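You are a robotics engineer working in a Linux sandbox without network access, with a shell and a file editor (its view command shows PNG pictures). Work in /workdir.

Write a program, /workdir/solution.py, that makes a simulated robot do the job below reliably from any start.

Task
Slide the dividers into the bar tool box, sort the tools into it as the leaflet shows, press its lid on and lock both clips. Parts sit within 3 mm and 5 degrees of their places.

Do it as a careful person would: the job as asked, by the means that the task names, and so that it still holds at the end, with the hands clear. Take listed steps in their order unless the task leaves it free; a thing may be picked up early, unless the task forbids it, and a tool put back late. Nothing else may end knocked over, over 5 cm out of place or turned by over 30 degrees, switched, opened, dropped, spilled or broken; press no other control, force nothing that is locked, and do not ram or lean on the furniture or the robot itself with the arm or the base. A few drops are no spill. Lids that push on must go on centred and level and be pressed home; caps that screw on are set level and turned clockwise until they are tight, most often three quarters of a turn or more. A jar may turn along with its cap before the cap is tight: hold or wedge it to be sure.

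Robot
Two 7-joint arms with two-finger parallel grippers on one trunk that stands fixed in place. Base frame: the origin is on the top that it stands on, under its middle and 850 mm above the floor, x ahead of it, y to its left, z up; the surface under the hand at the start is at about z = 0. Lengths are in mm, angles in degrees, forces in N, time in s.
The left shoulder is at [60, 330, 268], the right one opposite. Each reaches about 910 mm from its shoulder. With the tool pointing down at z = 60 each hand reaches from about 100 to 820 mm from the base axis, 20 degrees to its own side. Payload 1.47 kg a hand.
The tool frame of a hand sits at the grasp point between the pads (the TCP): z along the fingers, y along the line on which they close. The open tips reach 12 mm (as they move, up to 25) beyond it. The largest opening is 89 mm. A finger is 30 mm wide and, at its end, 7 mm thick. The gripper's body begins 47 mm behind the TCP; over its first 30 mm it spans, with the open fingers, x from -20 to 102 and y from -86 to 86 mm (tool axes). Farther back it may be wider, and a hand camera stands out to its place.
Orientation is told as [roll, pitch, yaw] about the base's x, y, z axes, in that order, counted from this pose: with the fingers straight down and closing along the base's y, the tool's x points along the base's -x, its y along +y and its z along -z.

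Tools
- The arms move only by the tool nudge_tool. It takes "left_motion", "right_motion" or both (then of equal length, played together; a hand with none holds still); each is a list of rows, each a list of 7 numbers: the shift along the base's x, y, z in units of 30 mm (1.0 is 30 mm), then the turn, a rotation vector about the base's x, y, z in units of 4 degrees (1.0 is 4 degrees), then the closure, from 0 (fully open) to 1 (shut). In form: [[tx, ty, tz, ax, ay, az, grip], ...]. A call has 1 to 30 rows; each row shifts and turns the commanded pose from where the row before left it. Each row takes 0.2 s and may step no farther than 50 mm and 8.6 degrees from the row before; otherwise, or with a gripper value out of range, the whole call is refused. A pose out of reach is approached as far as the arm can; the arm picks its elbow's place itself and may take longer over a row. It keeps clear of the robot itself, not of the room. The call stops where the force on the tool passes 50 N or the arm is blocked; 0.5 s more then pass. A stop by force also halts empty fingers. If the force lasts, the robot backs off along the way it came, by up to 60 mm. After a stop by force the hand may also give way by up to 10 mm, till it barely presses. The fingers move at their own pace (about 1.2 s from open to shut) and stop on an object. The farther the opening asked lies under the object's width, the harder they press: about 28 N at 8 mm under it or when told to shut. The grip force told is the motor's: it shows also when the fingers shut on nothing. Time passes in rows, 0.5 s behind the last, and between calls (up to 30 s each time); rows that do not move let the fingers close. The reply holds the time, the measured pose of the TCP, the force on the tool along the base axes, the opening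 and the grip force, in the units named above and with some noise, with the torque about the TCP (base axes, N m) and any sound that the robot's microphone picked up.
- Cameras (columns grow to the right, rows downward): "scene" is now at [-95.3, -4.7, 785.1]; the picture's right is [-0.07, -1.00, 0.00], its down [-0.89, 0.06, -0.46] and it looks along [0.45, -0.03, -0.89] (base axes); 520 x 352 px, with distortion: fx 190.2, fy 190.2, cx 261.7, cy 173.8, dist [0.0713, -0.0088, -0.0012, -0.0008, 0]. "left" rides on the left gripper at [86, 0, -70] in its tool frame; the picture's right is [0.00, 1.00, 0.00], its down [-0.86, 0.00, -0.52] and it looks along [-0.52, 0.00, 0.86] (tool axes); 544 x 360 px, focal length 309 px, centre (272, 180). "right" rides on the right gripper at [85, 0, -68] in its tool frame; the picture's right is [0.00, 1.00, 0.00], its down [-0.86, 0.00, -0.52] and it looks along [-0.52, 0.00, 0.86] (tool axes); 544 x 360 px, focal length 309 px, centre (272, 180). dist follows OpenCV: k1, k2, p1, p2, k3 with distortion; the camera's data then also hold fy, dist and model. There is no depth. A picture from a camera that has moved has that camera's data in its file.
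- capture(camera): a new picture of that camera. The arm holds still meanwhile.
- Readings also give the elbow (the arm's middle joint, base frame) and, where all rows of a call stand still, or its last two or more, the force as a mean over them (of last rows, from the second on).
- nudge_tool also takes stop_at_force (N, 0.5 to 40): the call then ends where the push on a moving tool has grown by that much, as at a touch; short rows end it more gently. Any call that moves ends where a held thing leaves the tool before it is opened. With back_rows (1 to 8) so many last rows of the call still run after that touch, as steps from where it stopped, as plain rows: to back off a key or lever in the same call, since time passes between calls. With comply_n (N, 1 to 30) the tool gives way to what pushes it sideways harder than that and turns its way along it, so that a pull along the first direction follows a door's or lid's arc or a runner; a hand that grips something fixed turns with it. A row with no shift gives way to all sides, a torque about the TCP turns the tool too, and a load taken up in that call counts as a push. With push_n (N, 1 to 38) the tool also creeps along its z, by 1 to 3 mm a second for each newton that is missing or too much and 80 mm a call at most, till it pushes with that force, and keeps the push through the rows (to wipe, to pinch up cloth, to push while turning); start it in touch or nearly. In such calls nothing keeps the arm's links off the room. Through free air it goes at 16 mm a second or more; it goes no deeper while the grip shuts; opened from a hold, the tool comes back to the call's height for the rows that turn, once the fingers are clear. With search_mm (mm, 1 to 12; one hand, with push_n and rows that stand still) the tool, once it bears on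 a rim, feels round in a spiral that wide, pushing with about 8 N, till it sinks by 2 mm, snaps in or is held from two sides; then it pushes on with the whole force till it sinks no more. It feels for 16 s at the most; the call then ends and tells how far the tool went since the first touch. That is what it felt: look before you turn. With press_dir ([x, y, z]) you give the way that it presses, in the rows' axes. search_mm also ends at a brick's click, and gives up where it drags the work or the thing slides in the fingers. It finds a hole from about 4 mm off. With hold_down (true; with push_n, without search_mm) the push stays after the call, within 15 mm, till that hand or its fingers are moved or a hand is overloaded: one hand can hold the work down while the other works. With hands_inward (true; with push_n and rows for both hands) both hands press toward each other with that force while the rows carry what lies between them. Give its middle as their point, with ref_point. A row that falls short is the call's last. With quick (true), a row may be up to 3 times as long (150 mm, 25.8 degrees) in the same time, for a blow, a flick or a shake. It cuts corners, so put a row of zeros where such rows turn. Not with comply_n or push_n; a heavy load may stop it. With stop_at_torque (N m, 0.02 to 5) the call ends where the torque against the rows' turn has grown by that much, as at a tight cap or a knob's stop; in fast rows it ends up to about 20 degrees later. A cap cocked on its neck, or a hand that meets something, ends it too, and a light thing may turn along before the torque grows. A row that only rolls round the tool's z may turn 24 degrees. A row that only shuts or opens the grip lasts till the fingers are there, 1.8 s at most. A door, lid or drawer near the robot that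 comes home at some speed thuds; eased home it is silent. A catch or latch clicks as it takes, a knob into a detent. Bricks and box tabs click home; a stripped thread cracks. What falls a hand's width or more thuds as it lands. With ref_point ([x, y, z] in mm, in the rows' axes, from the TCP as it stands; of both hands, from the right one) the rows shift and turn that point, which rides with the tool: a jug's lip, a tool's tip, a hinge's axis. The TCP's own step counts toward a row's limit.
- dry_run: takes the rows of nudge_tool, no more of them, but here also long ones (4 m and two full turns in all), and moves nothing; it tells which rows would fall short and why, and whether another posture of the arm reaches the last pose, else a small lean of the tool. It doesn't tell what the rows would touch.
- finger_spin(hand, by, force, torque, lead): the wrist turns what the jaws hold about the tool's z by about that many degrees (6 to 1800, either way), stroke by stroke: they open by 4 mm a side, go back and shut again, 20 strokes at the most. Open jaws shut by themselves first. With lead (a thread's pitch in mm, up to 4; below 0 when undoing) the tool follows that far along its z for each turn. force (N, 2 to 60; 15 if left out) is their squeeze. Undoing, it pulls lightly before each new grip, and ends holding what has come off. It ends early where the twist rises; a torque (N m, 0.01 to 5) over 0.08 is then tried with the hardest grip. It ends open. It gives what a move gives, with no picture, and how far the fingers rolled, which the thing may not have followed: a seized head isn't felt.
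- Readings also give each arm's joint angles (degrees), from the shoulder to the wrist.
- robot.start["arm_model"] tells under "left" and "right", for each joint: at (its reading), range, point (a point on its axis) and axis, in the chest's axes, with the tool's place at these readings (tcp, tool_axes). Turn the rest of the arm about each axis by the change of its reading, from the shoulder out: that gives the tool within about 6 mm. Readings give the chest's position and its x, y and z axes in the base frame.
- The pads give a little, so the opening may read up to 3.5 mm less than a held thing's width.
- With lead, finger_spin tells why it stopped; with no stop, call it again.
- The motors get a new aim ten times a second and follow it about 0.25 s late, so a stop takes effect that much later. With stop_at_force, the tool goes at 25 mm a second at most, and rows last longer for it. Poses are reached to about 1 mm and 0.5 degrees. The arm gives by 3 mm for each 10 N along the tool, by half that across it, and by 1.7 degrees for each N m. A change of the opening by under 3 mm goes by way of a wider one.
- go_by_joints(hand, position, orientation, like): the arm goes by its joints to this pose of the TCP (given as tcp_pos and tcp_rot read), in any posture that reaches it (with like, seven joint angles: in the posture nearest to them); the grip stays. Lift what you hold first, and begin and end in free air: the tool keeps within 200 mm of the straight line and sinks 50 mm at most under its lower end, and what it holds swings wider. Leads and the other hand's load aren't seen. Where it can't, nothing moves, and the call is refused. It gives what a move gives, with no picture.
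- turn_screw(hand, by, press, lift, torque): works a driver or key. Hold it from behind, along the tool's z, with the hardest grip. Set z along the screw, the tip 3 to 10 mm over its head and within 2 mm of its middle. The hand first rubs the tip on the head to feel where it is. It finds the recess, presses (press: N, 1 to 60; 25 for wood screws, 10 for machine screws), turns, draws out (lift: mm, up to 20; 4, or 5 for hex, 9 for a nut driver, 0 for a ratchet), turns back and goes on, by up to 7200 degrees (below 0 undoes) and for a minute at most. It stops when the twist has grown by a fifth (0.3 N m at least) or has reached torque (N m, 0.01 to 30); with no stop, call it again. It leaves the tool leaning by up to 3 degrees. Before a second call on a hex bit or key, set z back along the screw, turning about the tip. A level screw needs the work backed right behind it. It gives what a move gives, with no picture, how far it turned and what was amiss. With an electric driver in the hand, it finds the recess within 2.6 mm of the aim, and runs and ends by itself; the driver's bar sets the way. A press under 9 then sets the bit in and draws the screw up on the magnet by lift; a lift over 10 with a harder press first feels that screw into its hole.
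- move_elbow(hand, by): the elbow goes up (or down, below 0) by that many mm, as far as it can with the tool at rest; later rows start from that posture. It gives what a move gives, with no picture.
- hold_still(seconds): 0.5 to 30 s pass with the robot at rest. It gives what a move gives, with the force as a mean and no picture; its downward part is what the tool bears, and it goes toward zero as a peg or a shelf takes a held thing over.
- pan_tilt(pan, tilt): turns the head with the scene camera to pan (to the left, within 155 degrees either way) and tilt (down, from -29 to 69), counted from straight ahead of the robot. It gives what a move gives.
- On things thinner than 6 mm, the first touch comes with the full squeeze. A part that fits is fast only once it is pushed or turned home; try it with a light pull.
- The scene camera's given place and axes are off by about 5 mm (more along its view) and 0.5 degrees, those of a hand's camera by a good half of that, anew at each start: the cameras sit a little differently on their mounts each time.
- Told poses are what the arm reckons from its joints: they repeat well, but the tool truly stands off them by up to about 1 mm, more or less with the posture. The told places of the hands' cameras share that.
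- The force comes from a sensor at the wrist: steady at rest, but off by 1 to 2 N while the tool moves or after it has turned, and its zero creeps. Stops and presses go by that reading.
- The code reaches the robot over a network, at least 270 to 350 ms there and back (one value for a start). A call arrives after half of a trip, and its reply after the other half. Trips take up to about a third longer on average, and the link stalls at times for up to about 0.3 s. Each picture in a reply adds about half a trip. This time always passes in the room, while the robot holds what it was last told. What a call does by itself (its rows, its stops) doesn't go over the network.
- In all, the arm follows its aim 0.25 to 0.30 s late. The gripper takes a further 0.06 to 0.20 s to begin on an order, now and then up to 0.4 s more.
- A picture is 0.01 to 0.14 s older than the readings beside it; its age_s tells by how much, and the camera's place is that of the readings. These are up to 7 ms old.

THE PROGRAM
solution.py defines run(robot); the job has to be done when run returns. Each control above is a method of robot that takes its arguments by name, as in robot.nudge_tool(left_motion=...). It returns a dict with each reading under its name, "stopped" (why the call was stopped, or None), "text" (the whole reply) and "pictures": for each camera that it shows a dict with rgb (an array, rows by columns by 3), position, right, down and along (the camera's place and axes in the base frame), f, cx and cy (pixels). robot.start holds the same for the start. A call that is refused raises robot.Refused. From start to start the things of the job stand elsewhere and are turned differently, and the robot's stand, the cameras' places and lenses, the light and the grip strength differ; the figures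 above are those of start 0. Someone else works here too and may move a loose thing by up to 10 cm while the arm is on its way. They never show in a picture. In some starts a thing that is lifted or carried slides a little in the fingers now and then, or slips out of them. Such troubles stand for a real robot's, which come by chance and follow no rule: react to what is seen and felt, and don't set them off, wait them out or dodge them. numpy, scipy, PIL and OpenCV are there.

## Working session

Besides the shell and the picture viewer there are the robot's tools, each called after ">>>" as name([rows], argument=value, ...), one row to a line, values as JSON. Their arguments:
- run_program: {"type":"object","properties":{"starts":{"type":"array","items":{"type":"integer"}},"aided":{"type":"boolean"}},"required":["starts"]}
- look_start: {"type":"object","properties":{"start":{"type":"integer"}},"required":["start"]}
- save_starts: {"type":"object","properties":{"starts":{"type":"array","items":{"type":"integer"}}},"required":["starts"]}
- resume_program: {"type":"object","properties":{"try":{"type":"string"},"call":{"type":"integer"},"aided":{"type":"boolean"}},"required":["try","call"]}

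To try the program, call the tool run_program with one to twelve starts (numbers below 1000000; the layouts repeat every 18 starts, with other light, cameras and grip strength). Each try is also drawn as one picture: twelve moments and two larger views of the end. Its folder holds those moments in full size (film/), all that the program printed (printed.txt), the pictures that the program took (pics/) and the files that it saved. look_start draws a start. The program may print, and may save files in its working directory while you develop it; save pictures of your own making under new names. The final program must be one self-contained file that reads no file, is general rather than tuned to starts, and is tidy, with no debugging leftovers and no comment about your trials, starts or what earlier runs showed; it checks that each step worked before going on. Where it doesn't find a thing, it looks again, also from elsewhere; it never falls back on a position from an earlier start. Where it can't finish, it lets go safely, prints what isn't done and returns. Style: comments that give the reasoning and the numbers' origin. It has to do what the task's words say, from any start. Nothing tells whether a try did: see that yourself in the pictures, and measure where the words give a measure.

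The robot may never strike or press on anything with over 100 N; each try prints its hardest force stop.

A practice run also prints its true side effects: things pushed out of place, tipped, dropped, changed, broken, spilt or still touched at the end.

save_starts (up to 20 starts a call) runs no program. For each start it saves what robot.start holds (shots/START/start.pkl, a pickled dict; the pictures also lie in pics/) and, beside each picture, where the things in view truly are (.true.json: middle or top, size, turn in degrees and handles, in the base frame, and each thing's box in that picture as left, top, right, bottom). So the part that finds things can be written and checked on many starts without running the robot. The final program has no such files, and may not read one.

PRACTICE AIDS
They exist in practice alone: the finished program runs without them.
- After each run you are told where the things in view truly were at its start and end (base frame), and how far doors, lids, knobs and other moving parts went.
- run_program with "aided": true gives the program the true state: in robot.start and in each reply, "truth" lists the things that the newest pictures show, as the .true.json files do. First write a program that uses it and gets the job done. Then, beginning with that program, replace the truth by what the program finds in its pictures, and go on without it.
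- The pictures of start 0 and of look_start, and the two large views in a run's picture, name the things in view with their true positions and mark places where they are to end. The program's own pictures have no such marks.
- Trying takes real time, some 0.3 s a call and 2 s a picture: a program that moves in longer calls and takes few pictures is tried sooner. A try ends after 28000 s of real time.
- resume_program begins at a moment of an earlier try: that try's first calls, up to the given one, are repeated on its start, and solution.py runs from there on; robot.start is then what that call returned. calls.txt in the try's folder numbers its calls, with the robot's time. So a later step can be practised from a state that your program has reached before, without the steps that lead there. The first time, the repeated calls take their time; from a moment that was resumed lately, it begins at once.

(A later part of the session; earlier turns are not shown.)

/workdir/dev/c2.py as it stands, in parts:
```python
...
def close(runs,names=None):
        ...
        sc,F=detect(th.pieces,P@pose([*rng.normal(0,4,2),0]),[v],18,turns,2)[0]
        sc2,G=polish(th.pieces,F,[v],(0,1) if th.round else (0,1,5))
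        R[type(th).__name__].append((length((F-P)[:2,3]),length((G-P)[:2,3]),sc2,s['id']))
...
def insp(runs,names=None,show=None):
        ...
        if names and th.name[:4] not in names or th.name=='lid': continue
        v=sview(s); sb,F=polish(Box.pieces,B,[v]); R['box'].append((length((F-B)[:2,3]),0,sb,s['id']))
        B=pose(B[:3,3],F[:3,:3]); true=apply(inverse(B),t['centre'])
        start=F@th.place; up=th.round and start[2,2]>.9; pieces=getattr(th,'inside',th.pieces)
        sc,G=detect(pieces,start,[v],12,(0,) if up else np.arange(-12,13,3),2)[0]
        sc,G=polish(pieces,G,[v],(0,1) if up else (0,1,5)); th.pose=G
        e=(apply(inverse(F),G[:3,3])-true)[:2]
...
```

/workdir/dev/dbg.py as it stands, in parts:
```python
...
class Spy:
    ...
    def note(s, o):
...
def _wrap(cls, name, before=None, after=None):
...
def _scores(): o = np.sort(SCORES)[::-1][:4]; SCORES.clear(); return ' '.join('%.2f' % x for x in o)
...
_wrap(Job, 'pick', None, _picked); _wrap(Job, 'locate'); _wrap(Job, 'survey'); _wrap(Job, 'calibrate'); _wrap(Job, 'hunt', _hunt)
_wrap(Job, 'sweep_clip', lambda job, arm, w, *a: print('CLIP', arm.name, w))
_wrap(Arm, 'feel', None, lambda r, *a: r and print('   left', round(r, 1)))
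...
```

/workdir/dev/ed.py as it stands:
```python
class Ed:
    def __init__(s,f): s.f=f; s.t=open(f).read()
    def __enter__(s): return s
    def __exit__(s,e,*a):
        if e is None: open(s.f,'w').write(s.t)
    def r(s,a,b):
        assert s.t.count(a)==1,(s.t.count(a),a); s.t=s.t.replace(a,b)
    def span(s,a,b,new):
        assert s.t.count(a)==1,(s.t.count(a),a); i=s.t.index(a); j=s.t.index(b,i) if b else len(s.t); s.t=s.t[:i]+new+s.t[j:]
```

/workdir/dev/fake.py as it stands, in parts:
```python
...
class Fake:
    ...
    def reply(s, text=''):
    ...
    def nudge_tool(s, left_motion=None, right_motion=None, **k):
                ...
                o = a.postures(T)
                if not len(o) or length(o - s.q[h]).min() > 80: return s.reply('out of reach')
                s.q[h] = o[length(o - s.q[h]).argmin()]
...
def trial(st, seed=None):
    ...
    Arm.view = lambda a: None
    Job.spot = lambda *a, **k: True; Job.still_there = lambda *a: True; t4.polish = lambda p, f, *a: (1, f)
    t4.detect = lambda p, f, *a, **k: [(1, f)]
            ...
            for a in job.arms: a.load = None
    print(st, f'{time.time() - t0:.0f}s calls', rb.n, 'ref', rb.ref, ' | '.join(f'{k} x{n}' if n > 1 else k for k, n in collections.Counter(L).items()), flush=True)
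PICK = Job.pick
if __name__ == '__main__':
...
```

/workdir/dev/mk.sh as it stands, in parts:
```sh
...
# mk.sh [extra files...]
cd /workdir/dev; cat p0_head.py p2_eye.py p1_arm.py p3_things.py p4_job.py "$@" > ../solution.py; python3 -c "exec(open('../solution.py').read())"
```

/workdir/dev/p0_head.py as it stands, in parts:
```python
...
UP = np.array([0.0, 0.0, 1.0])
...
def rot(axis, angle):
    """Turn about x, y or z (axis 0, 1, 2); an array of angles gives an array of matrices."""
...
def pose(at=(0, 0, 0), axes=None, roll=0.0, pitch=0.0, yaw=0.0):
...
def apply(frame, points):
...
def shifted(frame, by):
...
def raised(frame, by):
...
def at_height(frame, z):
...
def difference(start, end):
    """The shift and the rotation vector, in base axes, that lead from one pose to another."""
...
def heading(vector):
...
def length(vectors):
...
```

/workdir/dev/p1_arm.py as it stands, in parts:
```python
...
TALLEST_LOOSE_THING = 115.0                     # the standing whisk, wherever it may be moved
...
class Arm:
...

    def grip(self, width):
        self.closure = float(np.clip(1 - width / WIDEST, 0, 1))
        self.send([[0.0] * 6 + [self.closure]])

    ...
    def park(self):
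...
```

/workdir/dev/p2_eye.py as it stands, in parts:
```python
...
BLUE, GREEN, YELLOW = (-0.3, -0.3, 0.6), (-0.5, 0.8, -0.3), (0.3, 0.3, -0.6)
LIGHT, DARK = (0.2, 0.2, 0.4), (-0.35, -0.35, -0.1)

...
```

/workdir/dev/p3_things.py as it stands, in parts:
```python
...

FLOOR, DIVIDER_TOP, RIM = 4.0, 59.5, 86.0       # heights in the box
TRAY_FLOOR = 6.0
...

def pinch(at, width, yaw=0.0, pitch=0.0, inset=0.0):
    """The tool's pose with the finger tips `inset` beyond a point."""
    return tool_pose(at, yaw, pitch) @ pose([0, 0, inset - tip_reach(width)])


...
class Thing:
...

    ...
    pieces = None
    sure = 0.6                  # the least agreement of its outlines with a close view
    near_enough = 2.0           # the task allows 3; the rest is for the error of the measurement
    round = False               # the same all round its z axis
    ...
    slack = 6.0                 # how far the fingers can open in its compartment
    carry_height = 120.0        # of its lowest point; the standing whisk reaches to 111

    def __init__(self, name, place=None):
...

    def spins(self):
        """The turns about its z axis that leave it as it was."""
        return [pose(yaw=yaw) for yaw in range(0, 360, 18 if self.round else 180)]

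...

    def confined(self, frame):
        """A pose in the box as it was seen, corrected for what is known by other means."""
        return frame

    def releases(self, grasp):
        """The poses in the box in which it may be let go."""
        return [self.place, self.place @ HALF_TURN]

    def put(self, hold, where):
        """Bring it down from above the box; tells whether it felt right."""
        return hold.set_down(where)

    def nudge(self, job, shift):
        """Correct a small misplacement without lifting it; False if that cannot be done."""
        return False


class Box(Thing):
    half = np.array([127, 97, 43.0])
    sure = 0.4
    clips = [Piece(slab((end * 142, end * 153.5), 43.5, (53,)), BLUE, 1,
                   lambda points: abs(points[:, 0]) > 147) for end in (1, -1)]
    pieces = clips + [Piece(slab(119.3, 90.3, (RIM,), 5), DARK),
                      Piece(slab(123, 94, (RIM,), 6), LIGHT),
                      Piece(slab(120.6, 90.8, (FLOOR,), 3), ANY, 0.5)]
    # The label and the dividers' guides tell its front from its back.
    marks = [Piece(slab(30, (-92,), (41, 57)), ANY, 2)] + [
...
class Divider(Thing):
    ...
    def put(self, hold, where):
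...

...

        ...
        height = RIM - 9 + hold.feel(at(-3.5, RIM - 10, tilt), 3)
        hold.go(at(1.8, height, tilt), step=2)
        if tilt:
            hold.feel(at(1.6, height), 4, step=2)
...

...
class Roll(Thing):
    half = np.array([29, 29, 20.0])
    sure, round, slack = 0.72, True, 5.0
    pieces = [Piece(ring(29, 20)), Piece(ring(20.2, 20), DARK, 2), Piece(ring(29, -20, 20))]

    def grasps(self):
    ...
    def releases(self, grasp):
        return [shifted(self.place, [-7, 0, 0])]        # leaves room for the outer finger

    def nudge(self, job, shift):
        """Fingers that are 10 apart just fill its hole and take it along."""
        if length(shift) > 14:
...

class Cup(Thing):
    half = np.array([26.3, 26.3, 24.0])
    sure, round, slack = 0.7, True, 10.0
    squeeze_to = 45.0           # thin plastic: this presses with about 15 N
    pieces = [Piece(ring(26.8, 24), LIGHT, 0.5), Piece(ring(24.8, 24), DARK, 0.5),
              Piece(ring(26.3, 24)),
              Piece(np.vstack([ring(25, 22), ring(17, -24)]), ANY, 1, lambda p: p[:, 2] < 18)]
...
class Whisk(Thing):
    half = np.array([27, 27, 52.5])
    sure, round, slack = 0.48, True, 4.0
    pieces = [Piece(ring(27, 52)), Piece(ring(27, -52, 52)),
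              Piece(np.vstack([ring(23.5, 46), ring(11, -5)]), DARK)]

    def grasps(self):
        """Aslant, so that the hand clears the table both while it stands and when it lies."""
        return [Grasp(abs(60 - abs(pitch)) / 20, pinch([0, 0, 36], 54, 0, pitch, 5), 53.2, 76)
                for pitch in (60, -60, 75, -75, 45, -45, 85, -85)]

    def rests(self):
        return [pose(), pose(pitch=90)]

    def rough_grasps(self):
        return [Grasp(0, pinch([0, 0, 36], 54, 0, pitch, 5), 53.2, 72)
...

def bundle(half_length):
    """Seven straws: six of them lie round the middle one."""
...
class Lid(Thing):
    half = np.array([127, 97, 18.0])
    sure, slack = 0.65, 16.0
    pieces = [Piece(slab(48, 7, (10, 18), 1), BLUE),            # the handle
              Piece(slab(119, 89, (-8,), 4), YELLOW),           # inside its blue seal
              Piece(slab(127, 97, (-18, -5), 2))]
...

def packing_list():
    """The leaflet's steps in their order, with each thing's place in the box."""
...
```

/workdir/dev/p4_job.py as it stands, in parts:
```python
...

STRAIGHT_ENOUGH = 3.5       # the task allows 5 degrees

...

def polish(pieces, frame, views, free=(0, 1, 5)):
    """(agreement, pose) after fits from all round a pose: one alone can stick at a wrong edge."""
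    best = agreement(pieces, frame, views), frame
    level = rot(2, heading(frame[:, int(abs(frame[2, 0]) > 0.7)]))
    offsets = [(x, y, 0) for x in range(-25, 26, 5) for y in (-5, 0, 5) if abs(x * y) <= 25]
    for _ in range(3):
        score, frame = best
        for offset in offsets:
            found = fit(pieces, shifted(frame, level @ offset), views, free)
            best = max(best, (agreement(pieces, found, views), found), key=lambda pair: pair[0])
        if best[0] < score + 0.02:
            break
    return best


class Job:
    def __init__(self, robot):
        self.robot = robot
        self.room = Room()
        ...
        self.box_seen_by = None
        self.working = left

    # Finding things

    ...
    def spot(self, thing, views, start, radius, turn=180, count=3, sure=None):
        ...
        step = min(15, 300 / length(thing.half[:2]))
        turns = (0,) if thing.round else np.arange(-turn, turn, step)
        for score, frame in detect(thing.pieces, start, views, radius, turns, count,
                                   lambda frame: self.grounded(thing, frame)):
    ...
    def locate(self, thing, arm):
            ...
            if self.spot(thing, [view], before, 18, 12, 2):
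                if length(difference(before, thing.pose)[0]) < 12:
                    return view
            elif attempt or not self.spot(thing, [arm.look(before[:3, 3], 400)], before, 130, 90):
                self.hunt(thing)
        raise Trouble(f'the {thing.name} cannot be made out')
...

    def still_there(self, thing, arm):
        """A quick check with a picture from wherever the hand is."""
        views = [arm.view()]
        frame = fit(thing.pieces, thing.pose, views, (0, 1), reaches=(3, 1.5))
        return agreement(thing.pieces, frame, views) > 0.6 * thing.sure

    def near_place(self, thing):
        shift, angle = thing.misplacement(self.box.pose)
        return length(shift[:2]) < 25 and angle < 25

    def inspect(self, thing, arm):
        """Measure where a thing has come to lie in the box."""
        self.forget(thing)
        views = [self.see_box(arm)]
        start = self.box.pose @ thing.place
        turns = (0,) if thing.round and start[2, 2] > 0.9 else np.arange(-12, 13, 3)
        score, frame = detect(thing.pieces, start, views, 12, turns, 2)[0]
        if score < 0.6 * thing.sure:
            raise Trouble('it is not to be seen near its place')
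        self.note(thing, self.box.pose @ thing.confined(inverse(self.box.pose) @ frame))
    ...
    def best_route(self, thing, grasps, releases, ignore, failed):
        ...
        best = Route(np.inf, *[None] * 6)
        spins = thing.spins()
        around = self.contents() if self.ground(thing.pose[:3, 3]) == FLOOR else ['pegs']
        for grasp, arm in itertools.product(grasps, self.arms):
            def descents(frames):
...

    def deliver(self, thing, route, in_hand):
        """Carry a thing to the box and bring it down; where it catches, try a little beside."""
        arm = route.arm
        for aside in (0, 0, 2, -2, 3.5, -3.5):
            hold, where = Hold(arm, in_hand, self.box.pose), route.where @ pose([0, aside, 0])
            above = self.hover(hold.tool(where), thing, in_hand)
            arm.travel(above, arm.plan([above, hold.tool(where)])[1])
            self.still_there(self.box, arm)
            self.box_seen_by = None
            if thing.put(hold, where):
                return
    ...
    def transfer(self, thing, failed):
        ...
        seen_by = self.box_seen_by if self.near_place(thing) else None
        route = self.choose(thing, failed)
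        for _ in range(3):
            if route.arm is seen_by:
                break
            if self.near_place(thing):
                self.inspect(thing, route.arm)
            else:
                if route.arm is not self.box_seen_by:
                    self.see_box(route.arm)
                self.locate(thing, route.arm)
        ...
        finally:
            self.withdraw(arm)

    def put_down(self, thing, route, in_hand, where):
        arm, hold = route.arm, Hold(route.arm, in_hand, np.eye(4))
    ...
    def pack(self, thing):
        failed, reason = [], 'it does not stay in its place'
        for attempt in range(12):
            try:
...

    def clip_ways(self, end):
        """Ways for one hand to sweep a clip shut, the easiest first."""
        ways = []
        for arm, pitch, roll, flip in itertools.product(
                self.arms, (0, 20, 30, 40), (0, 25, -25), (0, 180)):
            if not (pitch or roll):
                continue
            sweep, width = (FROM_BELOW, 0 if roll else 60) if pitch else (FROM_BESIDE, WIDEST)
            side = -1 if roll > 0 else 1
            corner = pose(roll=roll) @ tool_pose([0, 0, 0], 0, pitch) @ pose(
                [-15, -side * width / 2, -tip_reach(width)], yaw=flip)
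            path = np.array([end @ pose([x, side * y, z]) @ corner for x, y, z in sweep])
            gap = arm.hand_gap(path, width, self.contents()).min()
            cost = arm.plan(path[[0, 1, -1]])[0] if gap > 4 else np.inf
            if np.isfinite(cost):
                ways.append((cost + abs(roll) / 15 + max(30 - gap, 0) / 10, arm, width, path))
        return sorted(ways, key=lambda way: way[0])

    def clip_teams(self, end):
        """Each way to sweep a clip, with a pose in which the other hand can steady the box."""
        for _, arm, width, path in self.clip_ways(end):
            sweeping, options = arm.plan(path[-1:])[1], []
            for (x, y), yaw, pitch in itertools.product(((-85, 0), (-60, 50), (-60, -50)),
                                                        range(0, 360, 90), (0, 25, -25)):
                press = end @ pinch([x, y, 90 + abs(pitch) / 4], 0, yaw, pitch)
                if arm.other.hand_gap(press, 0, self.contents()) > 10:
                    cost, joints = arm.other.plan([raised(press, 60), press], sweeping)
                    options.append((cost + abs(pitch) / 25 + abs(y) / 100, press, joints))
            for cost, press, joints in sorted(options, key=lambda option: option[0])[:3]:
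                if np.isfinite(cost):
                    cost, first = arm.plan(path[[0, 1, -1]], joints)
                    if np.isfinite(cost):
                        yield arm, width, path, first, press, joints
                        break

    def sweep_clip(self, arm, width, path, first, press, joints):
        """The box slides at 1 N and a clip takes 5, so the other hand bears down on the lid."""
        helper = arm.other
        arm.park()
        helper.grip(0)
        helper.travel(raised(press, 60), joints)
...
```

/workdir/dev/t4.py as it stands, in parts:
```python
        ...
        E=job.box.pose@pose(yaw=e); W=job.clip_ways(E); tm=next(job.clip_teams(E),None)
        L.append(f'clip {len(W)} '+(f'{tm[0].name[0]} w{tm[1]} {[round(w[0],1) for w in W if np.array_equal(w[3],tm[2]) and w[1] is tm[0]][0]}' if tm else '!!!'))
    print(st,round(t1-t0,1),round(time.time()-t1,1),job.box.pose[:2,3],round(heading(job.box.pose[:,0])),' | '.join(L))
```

```bash
cd /workdir/dev
python3 - <<'E'
from ed import Ed
with Ed('p2_eye.py') as e:
    e.r("LIGHT, DARK = (0.2, 0.2, 0.4), (-0.35, -0.35, -0.1)","LIGHT, DARK, BROWN = (0.2, 0.2, 0.4), (-0.35, -0.35, -0.1), (0.35, 0.0, -0.65)")
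with Ed('p3_things.py') as e:
    e.r('''

def pinch(''','''
# How a thing is slid in its compartment: the tips' height above its middle, the hand's yaw, the
# openings to reach in with and to hold it, and along which of the box's axes the fingers have
# room to go to it; along the other they fetch it as they close.
Slide = collections.namedtuple('Slide', 'height yaw free holding axes')


def pinch(''')
    e.r('''    carry_height = 120.0        # of its lowest point; the standing whisk reaches to 111
''','''    carry_height = TALLEST_LOOSE_THING + 5      # of its lowest point
    slide = None
''')
    e.r('''    def spins(self):
''','''    def looks(self, frame):
        """Its pieces as they show in this pose."""
        return self.pieces

    def spins(self):
''')
    e.span('''    def put(self, hold, where):
        """Bring it down''','class Box', '''    def asides(self):
        """The shifts from its place that are tried in turn as long as it catches."""
        return 2.5 * np.array([(0, 0, 0), (1, 0, 0), (0, 1, 0), (-1, 0, 0), (0, -1, 0)])

    def put(self, hold, where):
        """Bring it down from above the box; tells whether it felt right."""
        return hold.set_down(where)

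    def nudge(self, job, shift):
        """Correct a small misplacement without lifting it; False if that cannot be done."""
        height, yaw, free, holding, axes = self.slide
        shift = shift * axes
        arm, tool = job.reach_in([pinch(self.place[:3, 3] + shift + UP * height, free, yaw + turn)
                                  for turn in (0, 180)], free, 33)
        if arm.feel(tool, 4, step=3) > 2:
            return False
        arm.grip(holding)
        arm.move(shifted(arm.aim, -job.box.pose[:3, :3] @ shift), step=2)
        arm.grip(free)
        return True


''')
    e.r('''    def put(self, hold, where):
        """One end is laid''','''    def asides(self):
        return np.outer((0, 2, -2), self.place[:3, 1])

    def put(self, hold, where):
        """One end is laid''')
    e.r('''        hold.go(at(1.8, height, tilt), step=2)
''','''        if height > RIM - (3 if tilt else 6):
            return False
        hold.go(at(1.8, height, tilt), step=2)
''')
    e.r('''    sure = 0.6
    pieces = [Piece(slab(19.5''','''    slide = Slide(-4, 0, 34, 0, (1, 0, 0))
    pieces = [Piece(slab(19.5''')
    e.span('''    def nudge(self, job, shift):
        """Fingers that are 10''','class Cup','\n')
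    e.r("leaves room for the outer finger\n\n\n","leaves room for the outer finger\n\n\n")
    e.r('''    sure, round, slack = 0.72, True, 5.0
''','''    sure, round, slack = 0.72, True, 5.0
    slide = Slide(12, 90, 1, 11, (1, 1, 0))     # fingers that are 11 apart just fill its hole
''')
    e.r('''    squeeze_to = 45.0           # thin plastic: this presses with about 15 N
''','''    squeeze_to = 45.0           # thin plastic: this presses with about 15 N
    slide = Slide(14, 0, 64, squeeze_to, (1, 1, 0))
''')
    e.span('''    def nudge(self, job, shift):
        """Pressed on by two''','def bundle','\n')
    e.r('''    sure, round, slack = 0.48, True, 4.0
''','''    sure, round, slack = 0.48, True, 4.0
    slide = Slide(16.5, 90, 47, 36, (0, 1, 0))  # no room beside it: the tips hold it from above
''')
    e.r('''ring(11, -5)]), DARK)]

''','''ring(11, -5)]), DARK)]
    # When it lies, its handle and its head show through the clear case.
    lying = [Piece(ring(11.3, -49.5, -5), BROWN, 1, lambda points: points[:, 2] < -7),
             Piece(np.vstack([ring(12.5, 0), ring(20.5, 18), ring(23.5, 30), ring(24, 38)]),
                   BROWN, 1, lambda points: abs(points[:, 2] - 20) < 17.5),
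             Piece(ring(13.5, -5, 0), DARK, 0.5), Piece(ring(27, -52, 52))]

    def looks(self, frame):
        return self.pieces if abs(frame[2, 2]) > 0.7 else self.lying

''')
    e.span('''    def put(self, hold, where):
        hold.go(raised(where, 25))''','def packing_list','''    def confined(self, frame):
        """Once it is home, the box's rim centres it."""
        return self.place if self.home else raised(frame, 4)

    def asides(self):
        return np.vstack([super().asides(), super().asides()[1:] @ rot(2, 45) * 1.5])

    def put(self, hold, where):
        """Where it has caught on the rim it stands 3 or more too high."""
        hold.go(raised(where, 25))
        hold.arm.heard = ''
        proud = hold.feel(raised(where, -8), 15, step=3) - 8
        self.home = 'snap' in hold.arm.heard
        return self.home or abs(proud) < 1.5

    def nudge(self, job, shift):
        """Press on its handle, and feel whether that is at the right height."""
        top = shifted(self.place, shift * (1, 1, 0))
        arm, tool = job.reach_in([top @ pinch([0, 0, 18], 0, yaw) for yaw in (90, -90)], 0, 25)
        arm.heard = ''
        proud = arm.feel(raised(tool, -15), 25, step=3) - 15
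        self.home = 'snap' in arm.heard or abs(proud) < 1.5
        return self.home


''')
    e.r('''    sure, slack = 0.65, 16.0
''','''    sure, slack = 0.65, 16.0
    home = False                # whether it has been heard or felt to go home
''')
with Ed('p4_job.py') as e:
    e.span("def polish(","class Job",'''def polish(pieces, frame, views, free=(0, 1, 5)):
    """(agreement, pose) after fits from all round a pose: one alone can stick at a wrong edge."""
    best = agreement(pieces, frame, views), frame
    level = rot(2, heading(frame[:, 0 if abs(frame[2, 2]) > 0.7 else 2]))
    offsets = [(x, y, 0) for x in range(-25, 26, 5) for y in (-5, 0, 5) if abs(x * y) <= 25]
    offsets += [(0, y, turn) for y in (-2, 2) for turn in (-2.5, 2.5) if 5 in free]
    for _ in range(3):
        score, frame = best
        for x, y, turn in offsets:
            start = pose(frame[:3, 3] + level @ (x, y, 0), rot(2, turn) @ frame[:3, :3])
            found = fit(pieces, start, views, free)
            best = max(best, (agreement(pieces, found, views), found), key=lambda pair: pair[0])
        if best[0] < score + 0.02:
            break
    return best


''')
E
sed -i "s/pieces=getattr(th,'inside',th.pieces)/pieces=th.looks(start)/" c2.py
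python3 - <<'E'
from c2 import *
insp([23,24,25],['whis'],show=2.0)
close([23,24,25],['blac','whit'])
E
```

```text
box 21 max [2.18 0.  ] mean [1.34 0.  ] minscore 0.53 []
Whisk 21 max [6.14 1.56] mean [1.21 0.47] minscore 0.72 [('24/0/400', 5.4), ('24/0/410', 3.2), ('24/0/420', 6.1)]
WhiteStraws 5 max [2.29 2.27] mean [1.66 1.66] minscore 0.83 []
BlackStraws 6 max [6.17 2.08] mean [3.06 1.25] minscore 0.75 []
```

View /tmp/m.png

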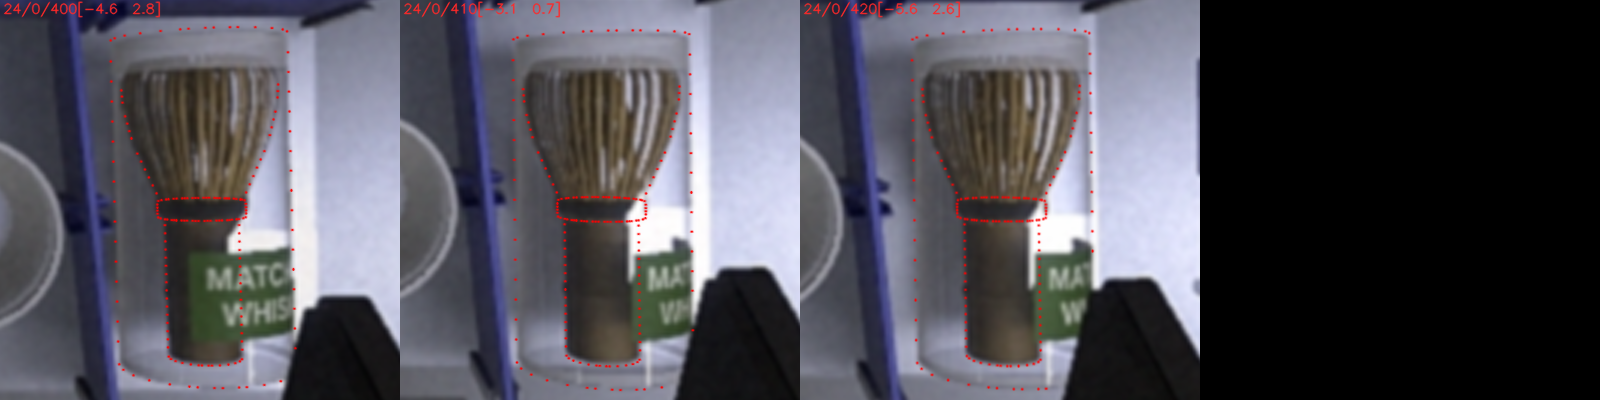

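```bash
cd /workdir/dev; python3 - <<'E'
from ed import Ed
with Ed('p1_arm.py') as e:
    e.r('''    def grip(self, width):
''','''    def press(self, force, direction, *path, wait=1.0, **options):
        """Bear on something with a force for some seconds, and then on along a path."""
        rows = [[0.0] * 6 + [self.closure]] * round(5 * wait) + self.rows(path, 3.0)
        self.send(rows, push_n=force, press_dir=direction.tolist(), **options)
        self.aim = self.pose

    def grip(self, width):
''')
with Ed('p4_job.py') as e:
    e.r("detect(thing.pieces, start, views, radius, turns, count,","detect(thing.looks(start), start, views, radius, turns, count,")
    e.r("        turns = (0,) if thing.round else np.arange(-turn, turn, step)\n","        turns = np.arange(-turn, turn, step) if 5 in thing.freedom(start) else (0,)\n")
    e.r('''                if length(difference(before, thing.pose)[0]) < 12:
                    return view
''','''                if length(difference(before, thing.pose)[0]) < 12:
                    self.note(thing, polish(thing, thing.pose, [view])[1])
                    return view
''')
    e.r('''def polish(pieces, frame, views, free=(0, 1, 5)):
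    """(agreement, pose) after fits from all round a pose: one alone can stick at a wrong edge."""
''','''def polish(thing, frame, views):
    """(agreement, pose) after fits from all round a pose: one alone can stick at a wrong edge."""
    pieces, free = thing.looks(frame), thing.freedom(frame)
''')
    e.span("    def still_there(","    def near_place",'''    def still_there(self, thing, arm):
        """A last look from the hand that is about to grip.  It is a poor view, so a doubt that
        a closer look has not borne out is not raised again."""
        if length(thing.pose[:3, 3] - self.doubted) < 5:
            return True
        pieces, views = thing.looks(thing.pose), [arm.view()]
        frame = fit(pieces, thing.pose, views, (0, 1), reaches=(3, 1.5))
        there = agreement(pieces, frame, views) > 0.6 * thing.sure
        self.doubted = np.inf if there else thing.pose[:3, 3]
        return there

    def box_has_moved(self, arm):
        """The load may hide the box, so it counts as moved only if it shows better elsewhere."""
        box, views = self.box, [arm.view()]
        score, frame = detect(box.pieces, box.pose, views, 120, np.arange(-30, 31, 2), 2)[0]
        return (length(difference(box.pose, frame)[0]) > 15
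                and score > max(box.sure, agreement(box.pieces, box.pose, views) + 0.15))

''')
    e.span("        turns = (0,) if thing.round and start[2, 2]","        if score < 0.6 * thing.sure",'''        turns = np.arange(-12, 13, 3) if 5 in thing.freedom(start) else (0,)
        frame = detect(thing.looks(start), start, views, 12, turns, 2)[0][1]
        score, frame = polish(thing, frame, views)
''')
    e.r('''        self.working = left
''','''        self.working = left
        self.doubted = np.inf       # see still_there
''')
    e.r('''        spins = thing.spins()
        around = self.contents() if self.ground(thing.pose[:3, 3]) == FLOOR else ['pegs']
''','''        spins, around = thing.spins(), ['pegs']
        if self.near_place(thing):      # the fingers fit in only the way in which they came out
            spins, around = [pose(), HALF_TURN], self.contents()
''')
    e.span("        for aside in (0, 0, 2, -2, 3.5, -3.5):","            if thing.put(hold",'''        for aside in thing.asides():
            where = shifted(route.where, aside)
            for _ in range(3):
                hold = Hold(arm, in_hand, self.box.pose)
                self.carry(thing, hold, where)
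                if not self.box_has_moved(arm):
                    break
                self.see_box(arm)
            self.box_seen_by = None     # the least touch shifts it
''')
    e.r('''    def deliver(self''','''    def carry(self, thing, hold, where):
        tool = hold.tool(where)
        above = self.hover(tool, thing, hold.in_hand)
        hold.arm.travel(above, hold.arm.plan([above, tool])[1])

    def deliver(self''')
    e.r('''        above = self.hover(hold.tool(where), thing, in_hand)
        self.withdraw(arm)
        arm.travel(above, arm.plan([above, hold.tool(where)])[1])
''','''        self.withdraw(arm)
        self.carry(thing, hold, where)
''')
    e.r('''        route = self.choose(thing, failed)
        for _ in range(3):
''','''        try:
            route = self.choose(thing, failed)
        except NoWay:       # a closer look may show the room that seems to be lacking
            seen_by = self.arms[int(thing.pose[1, 3] < 0)]
            self.see_box(seen_by)
            self.locate(thing, seen_by)
            route = self.choose(thing, failed)
        for _ in range(3):
''')
    e.span("    def clip_ways(",None,'''    def clip_ways(self, end):
        """Ways for one hand to stroke a clip shut, the easiest first."""
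        ways = []
        for arm, pitch, roll, flip in itertools.product(
                self.arms, (0, 15, 30), (0, 25, -25), (0, 180)):
            corner = pose(roll=roll) @ pinch([0, 0, 0], 0, 0, pitch) @ pose([-15, 0, 0], yaw=flip)
            path = np.array([end @ pose([x - pitch / 2, 0, z]) @ corner for x, z in CLIP_STROKE])
            gap = arm.hand_gap(path, 0, self.contents()).min()
            cost = arm.plan(path[[0, 1, -1]])[0] if gap > 4 else np.inf
            cost += abs(roll) / 10 + abs(pitch - 15) / 20 + max(30 - gap, 0) / 10
            if np.isfinite(cost):
                ways.append((cost, arm, path))
        return sorted(ways, key=lambda way: way[0])

    def clip_teams(self, end):
        """Each way to stroke a clip, with a pose in which the other hand can steady the box."""
        for _, arm, path in self.clip_ways(end):
            stroking, options = arm.plan(path[-1:])[1], []
            for (x, y), yaw, pitch in itertools.product(((-85, 0), (-60, 50), (-60, -50)),
                                                        range(0, 360, 90), (0, 25, -25)):
                press = end @ pinch([x, y, LID_TOP + abs(pitch) / 4], 0, yaw, pitch)
                if arm.other.hand_gap(press, 0, self.contents()) > 10:
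                    cost, joints = arm.other.plan([raised(press, 60), press], stroking)
                    options.append((cost + abs(pitch) / 25 + abs(y) / 100, press, joints))
            for cost, press, joints in sorted(options, key=lambda option: option[0])[:3]:
                if np.isfinite(cost):
                    cost, first = arm.plan(path[[0, 1, -1]], joints)
                    if np.isfinite(cost):
                        yield arm, path, first, press, joints
                        break

    @staticmethod
    def stroke_clip(inward, arm, path, first, press, joints):
        """The edge of the shut fingers bears on the clip's free end and takes it along.

        The box slides at 1 N and a clip takes 5, so the other hand bears down on the lid.
        """
        helper = arm.other
        arm.park()
        arm.grip(0)
        helper.grip(0)
        helper.travel(raised(press, 60), joints)
        helper.steer(raised(press, 5), step=15)
        helper.press(20, -UP, wait=2, hold_down=True)
        try:
            arm.travel(path[0], first)
            arm.steer(path[1], step=15)
            arm.press(5, inward, *path[1:], wait=0.6)
            arm.press(11, inward)
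            arm.move(shifted(arm.aim, -8 * inward), path[0], step=10)
            arm.park()
        finally:
            helper.move(raised(helper.aim, 10), step=2)
            helper.move(raised(helper.aim, 60))

    def clip_is_shut(self, name, arm):
        views = [self.see_box(arm)]
        end = self.box.pose @ pose(yaw=self.open_clips[name])
        print('NOTE', name, agreement(SHUT_CLIP, end, views), agreement(Box.clips[:1], end, views))
        return False

    def lock(self, name):
        for attempt in range(8):
            end = self.box.pose @ pose(yaw=self.open_clips[name])
            teams = list(itertools.islice(self.clip_teams(end), 1 + attempt))
            if not teams:
                break
            arm = teams[attempt % len(teams)][0]
            arm.heard = ''
            try:
                self.stroke_clip(-end[:3, 0], *teams[attempt % len(teams)])
            except Trouble as trouble:
                print(f'{name}: {trouble}')
            if self.clip_is_shut(name, arm.other) or 'click' in arm.heard:
                del self.open_clips[name]
                return

    def do(self):
        self.take_stock()
        *contents, lid = self.things
        for thing in contents:
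            self.pack(thing)
        # What has play in its compartment may have been shifted by the work beside it.
        for thing in contents:
            if thing.name in ('charger', 'sticker roll', 'cup 3', 'whisk'):
                self.pack(thing)
        self.pack(lid)
        # From now on the lid is all that can be seen of the box.
        self.box.pieces = [piece._replace(corners=apply(lid.place, piece.corners))
                           for piece in lid.pieces]
        self.see_box(self.working)
        for name in list(self.open_clips):
            self.lock(name)

    def leave(self):
        """Set down whatever is still held, and take the hands away."""
        for arm in self.arms:
            try:
                if arm.load is not None:
                    arm.feel(at_height(arm.pose, 25), 3)
                    arm.let_go(arm.width + 10)
                self.withdraw(arm)
                arm.park()
            except (Trouble, self.robot.Refused) as trouble:
                print(f'The {arm.name} arm stays where it is: {trouble}')


def run(robot):
    job = Job(robot)
    try:
        job.do()
    except (Trouble, robot.Refused) as trouble:
        print(f'Stopped: {trouble}')
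    job.leave()
    undone = [thing.name for thing in job.things if not thing.packed] + list(job.open_clips)
    print(f'Not done: {", ".join(undone)}.' if undone else 'The box is packed, shut and locked.')
''')
    e.r('''STRAIGHT_ENOUGH = 3.5''','''# A clip is 28 long, turns about x = 130.5, z = 70 and hangs with its outer corner 39 degrees
# below that.  The fingers' inner corner (x, z) comes down 6 outside it and follows its arc,
# stretched in height because the clip's end rolls along the fingers.
CLIP_STROKE = [(158, 135)] + [(136.5 + 28 * np.cos(turn), 49 + 38 * np.sin(turn))
                              for turn in np.radians([-39, -12, 17, 46, 75])]
SHUT_CLIP = [Piece(slab((123, 135), 43.5, (96,)), BLUE, 1, lambda points: points[:, 0] > 128)]

STRAIGHT_ENOUGH = 3.5''')
    e.r('''        failed, reason = [], 'it does not stay in its place'
''','''        thing.packed, failed, reason = False, [], 'it does not stay in its place'
''')
with Ed('p3_things.py') as e:
    e.r("FLOOR, DIVIDER_TOP, RIM = 4.0, 59.5, 86.0       # heights in the box","FLOOR, RIM, LID_TOP = 4.0, 86.0, 90.0           # heights of the box")
    e.r('''    def spins(self):
''','''    def freedom(self, frame):
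        """How it can differ from this pose while it stays on the table: see fit."""
        return (0, 1) if self.round and abs(frame[2, 2]) > 0.9 else (0, 1, 5)

    def spins(self):
''')
with Ed('dbg.py') as e:
    e.r("_wrap(Job, 'sweep_clip', lambda job, arm, w, *a: print('CLIP', arm.name, w))","_wrap(Job, 'stroke_clip', lambda inw, arm, path, *a: print('CLIP', arm.name, np.round(np.degrees(np.arcsin([path[0][:3, 2] @ inw, path[0][:3, 2] @ np.cross(inw, UP)])))), lambda r, inw, arm, *a: 'click' in arm.heard or print('NOTE no click')); Job.stroke_clip = staticmethod(Job.stroke_clip)\n_wrap(Job, 'box_has_moved', None, lambda r, *a: r and print('NOTE box moved', _scores()))")
with Ed('c2.py') as e:
    e.r("polish(th.pieces,F,[v],(0,1) if th.round else (0,1,5))","polish(th,F,[v])"); e.r("polish(Box.pieces,B,[v])","polish(Box('box'),B,[v])"); e.r("polish(pieces,G,[v],(0,1) if up else (0,1,5))","polish(th,G,[v])")
with Ed('t4.py') as e:
    e.span("        L.append(f'clip {len(W)} '","    print(st","        L.append(f'clip {len(W)} '+(f'{tm[0].name[0]} {[round(w[0],1) for w in W if np.array_equal(w[2],tm[1]) and w[1] is tm[0]][0]}' if tm else '!!!'))\n")
with Ed('fake.py') as e:
    e.r("Job.still_there = lambda *a: True;","Job.still_there = lambda *a: True; Job.box_has_moved = lambda *a: False; Job.clip_is_shut = lambda j, n, arm: j.see_box(arm);")
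    e.r("    print(st, f'{time","    if job.open_clips: L.append('!!!' + str(job.open_clips))\n    print(st, f'{time")
E
sed -n '/^class Roll/,/^class Cup/p' p3_things.py | tail -8; (python3 fake.py 0 1 2 3 4 5 6 7 8 > /tmp/a.txt 2>&1 & python3 fake.py 9 10 11 12 13 14 15 16 17 > /tmp/b.txt 2>&1; wait; cat /tmp/a.txt /tmp/b.txt)
```

```text
        return [Grasp(abs(pitch) / 60, pinch([0, 0, 3], 58, 0, pitch, 5), 57.5, 78)
                for pitch in (0, 20, -20, 45, -45, 60, -60)]

    def releases(self, grasp):
        return [shifted(self.place, [-7, 0, 0])]        # leaves room for the outer finger


class Cup(Thing):
0 18s calls 287 ref 0 views 10 | cup 1: the right arm fell short | right clip: the left arm finds no clear way to [ 333. -237.  155.]
1 10s calls 274 ref 0 views 10
2 21s calls 312 ref 0 views 10 | left clip: the left arm fell short
3 17s calls 333 ref 0 views 10 | sticker roll: the right arm fell short x2
4 17s calls 289 ref 1 views 10 | charger: the left arm fell short | black straws: it slipped out of the right hand | black straws: hunt x11 | !!!black straws: hunt | left clip: the left arm finds no clear way to [ 320. -188.  160.]
5 13s calls 281 ref 0 views 10
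6 11s calls 287 ref 0 views 10
7 13s calls 279 ref 0 views 10
8 16s calls 341 ref 0 views 10 | right cross divider: the left arm fell short | black straws: the left arm fell short x2 | right clip: the right arm finds no clear way to [108.  46. 157.]
9 16s calls 297 ref 0 views 10 | relay sticker roll | black straws: the right arm fell short
10 22s calls 289 ref 0 views 10 | white straws: the right arm fell short | right clip: the right arm finds no clear way to [ 120. -160.  157.]
11 18s calls 324 ref 0 views 10 | relay sticker roll x2 | sticker roll: the left arm fell short | cup 3: the left arm fell short
12 14s calls 294 ref 0 views 10 | black straws: the right arm fell short
13 17s calls 298 ref 0 views 10
14 16s calls 299 ref 0 views 10
15 15s calls 304 ref 0 views 10 | cup 2: the right arm fell short
16 11s calls 276 ref 0 views 10 | left clip: the left arm finds no clear way to [ 60. -90. 160.]
17 13s calls 345 ref 0 views 10 | long divider: the right arm fell short | short divider: the right arm fell short | white straws: the right arm fell short
```

```bash
cd /workdir/dev; python3 - <<'E'
from ed import Ed
with Ed('fake.py') as e:
    e.r("> 80: return s.reply('out of reach')","> 80:\n                    if VERB: print('  short', h, s.q[h].round(), o[length(o - s.q[h]).argmin()].round() if len(o) else None, T[:3, 3].round(), np.sum(rows, 0)[:3] * 30, [f.name for f in traceback.extract_stack()[-6:-2]])\n                    return s.reply('out of reach')")
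    e.r("PICK = Job.pick","PICK = Job.pick; import os; VERB = os.environ.get('V')")
E
(V=1 python3 fake.py 0 2 3 4 8 > /tmp/a.txt 2>&1 & V=1 python3 fake.py 9 10 11 12 15 17 > /tmp/b.txt 2>&1; wait; cat /tmp/a.txt /tmp/b.txt | grep '  short')
```

```text
  short right [ 69.  -6.  10. 136.  13.  62.  36.] [  2.  -1.  78. 139.  14.  53.  34.] [ 90.  33. 100.] [  0.   0. -78.] ['pick', 'pick', 'steer', 'move']
  short left [ 45.   3.  11. 153.  31.  13. -58.] [112.  -0. -58. 154.  28.  15. -56.] [291.   9.  61.] [  1.5 -14.4  60.6] ['trial', 'lock', 'stroke_clip', 'press']
  short right [ 51.  -3. -16. 146.  -1.  37. -58.] [121.  -1. -86. 147.  -1.  33. -58.] [ 372. -112.   70.] [ -0.   0. -83.] ['feel', 'feel', 'steer', 'move']
  short right [ 51.  -3. -16. 146.  -1.  37. 122.] [121.  -1. -86. 147.  -1.  33. 122.] [ 372. -112.   70.] [ -0.   0. -83.] ['feel', 'feel', 'steer', 'move']
  short left [ 24.  -5.  -8. 137.  -1.  48. -22.] [ 90.   1. -74. 140.   2.  39. -24.] [451. 216.  98.] [ -0.  -0. -72.] ['pick', 'pick', 'steer', 'move']
  short right [  5.   1.  12. 154.  36.  24. -16.] [-53.   1.  69. 154.  34.  25. -14.] [ 394. -207.   41.] [ 0.  0. 14.] ['transfer', 'pick', 'pick', 'move']
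  short left [ 71.  -2.   3. 128. -16.  67. -42.] [-10.   1.  85. 129. -18.  65. -40.] [220. -26. 153.] [ -2.   -2.9 -16. ] ['put', 'go', 'steer', 'move']
  short left [ 57.  -2.  13. 123. -16.  44.  46.] [-14.  -2.  84. 125. -15.  40.  46.] [ 267. -145.  215.] [ -0.  -0. -46.] ['put', 'go', 'steer', 'move']
  short left [  57.   -2.   13.  123.  -16.   44. -134.] [ -14.   -2.   84.  125.  -15.   40. -134.] [ 267. -145.  215.] [ -0.  -0. -46.] ['put', 'go', 'steer', 'move']
  short right [ 43.   9.   1. 135. -26.  20.  50.] [106.  -0. -60. 132. -18.  32.  42.] [422.  17. 175.] [ 0.   0.  86.8] ['pack', 'transfer', 'withdraw', 'move']
  short right [-11.  -8.   2. 136.  -3.  71.  -8.] [-69.   1.  59. 141.  -5.  58.  -6.] [ 369. -394.   80.] [   0.    0. -102.] ['pick', 'pick', 'steer', 'move']
  short left [ 50.  -4.  20. 155.  -0.  74.  -2.] [-10.   1.  80. 155.  -2.  70.  -0.] [114. 195.  53.] [  0.  -0. -42.] ['pick', 'feel', 'steer', 'move']
  short left [ 54.  -2.  19. 129.   1.  52. -24.] [ -5.   2.  77. 131.  -2.  49. -22.] [192. -88. 146.] [  0.   0. -83.] ['feel', 'feel', 'steer', 'move']
  short right [ 10.  -3. -14. 150.  -2.  33.   0.] [ 81.  -1. -86. 151.  -2.  29.   0.] [ 422. -356.   53.] [ -0.   0. -42.] ['pick', 'feel', 'steer', 'move']
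  short right [ 52.  -3.  -2. 145.  -0.  38. -44.] [-11.   0.  61. 146.  -0.  34. -44.] [308. -36.  74.] [  0.   0. -83.] ['feel', 'feel', 'steer', 'move']
  short right [ 14.  -3.  14. 149.   1.  34. -60.] [-58.  -1.  86. 149.   1.  31. -60.] [ 387. -157.   60.] [ -0.   -0.6 -77. ] ['feel', 'feel', 'steer', 'move']
  short right [ 26.  -3.  18. 149.   2.  34. 136.] [-33.  -1.  78. 149.   2.  31. 136.] [325. -73.  60.] [ -0.   -0.8 -77. ] ['feel', 'feel', 'steer', 'move']
  short right [ 25.  -2.   6. 129. -24.  71. 136.] [-58.  -2.  89. 130. -23.  68. 136.] [ 419. -213.  155.] [  0.  -0. -95.] ['feel', 'feel', 'steer', 'move']
```

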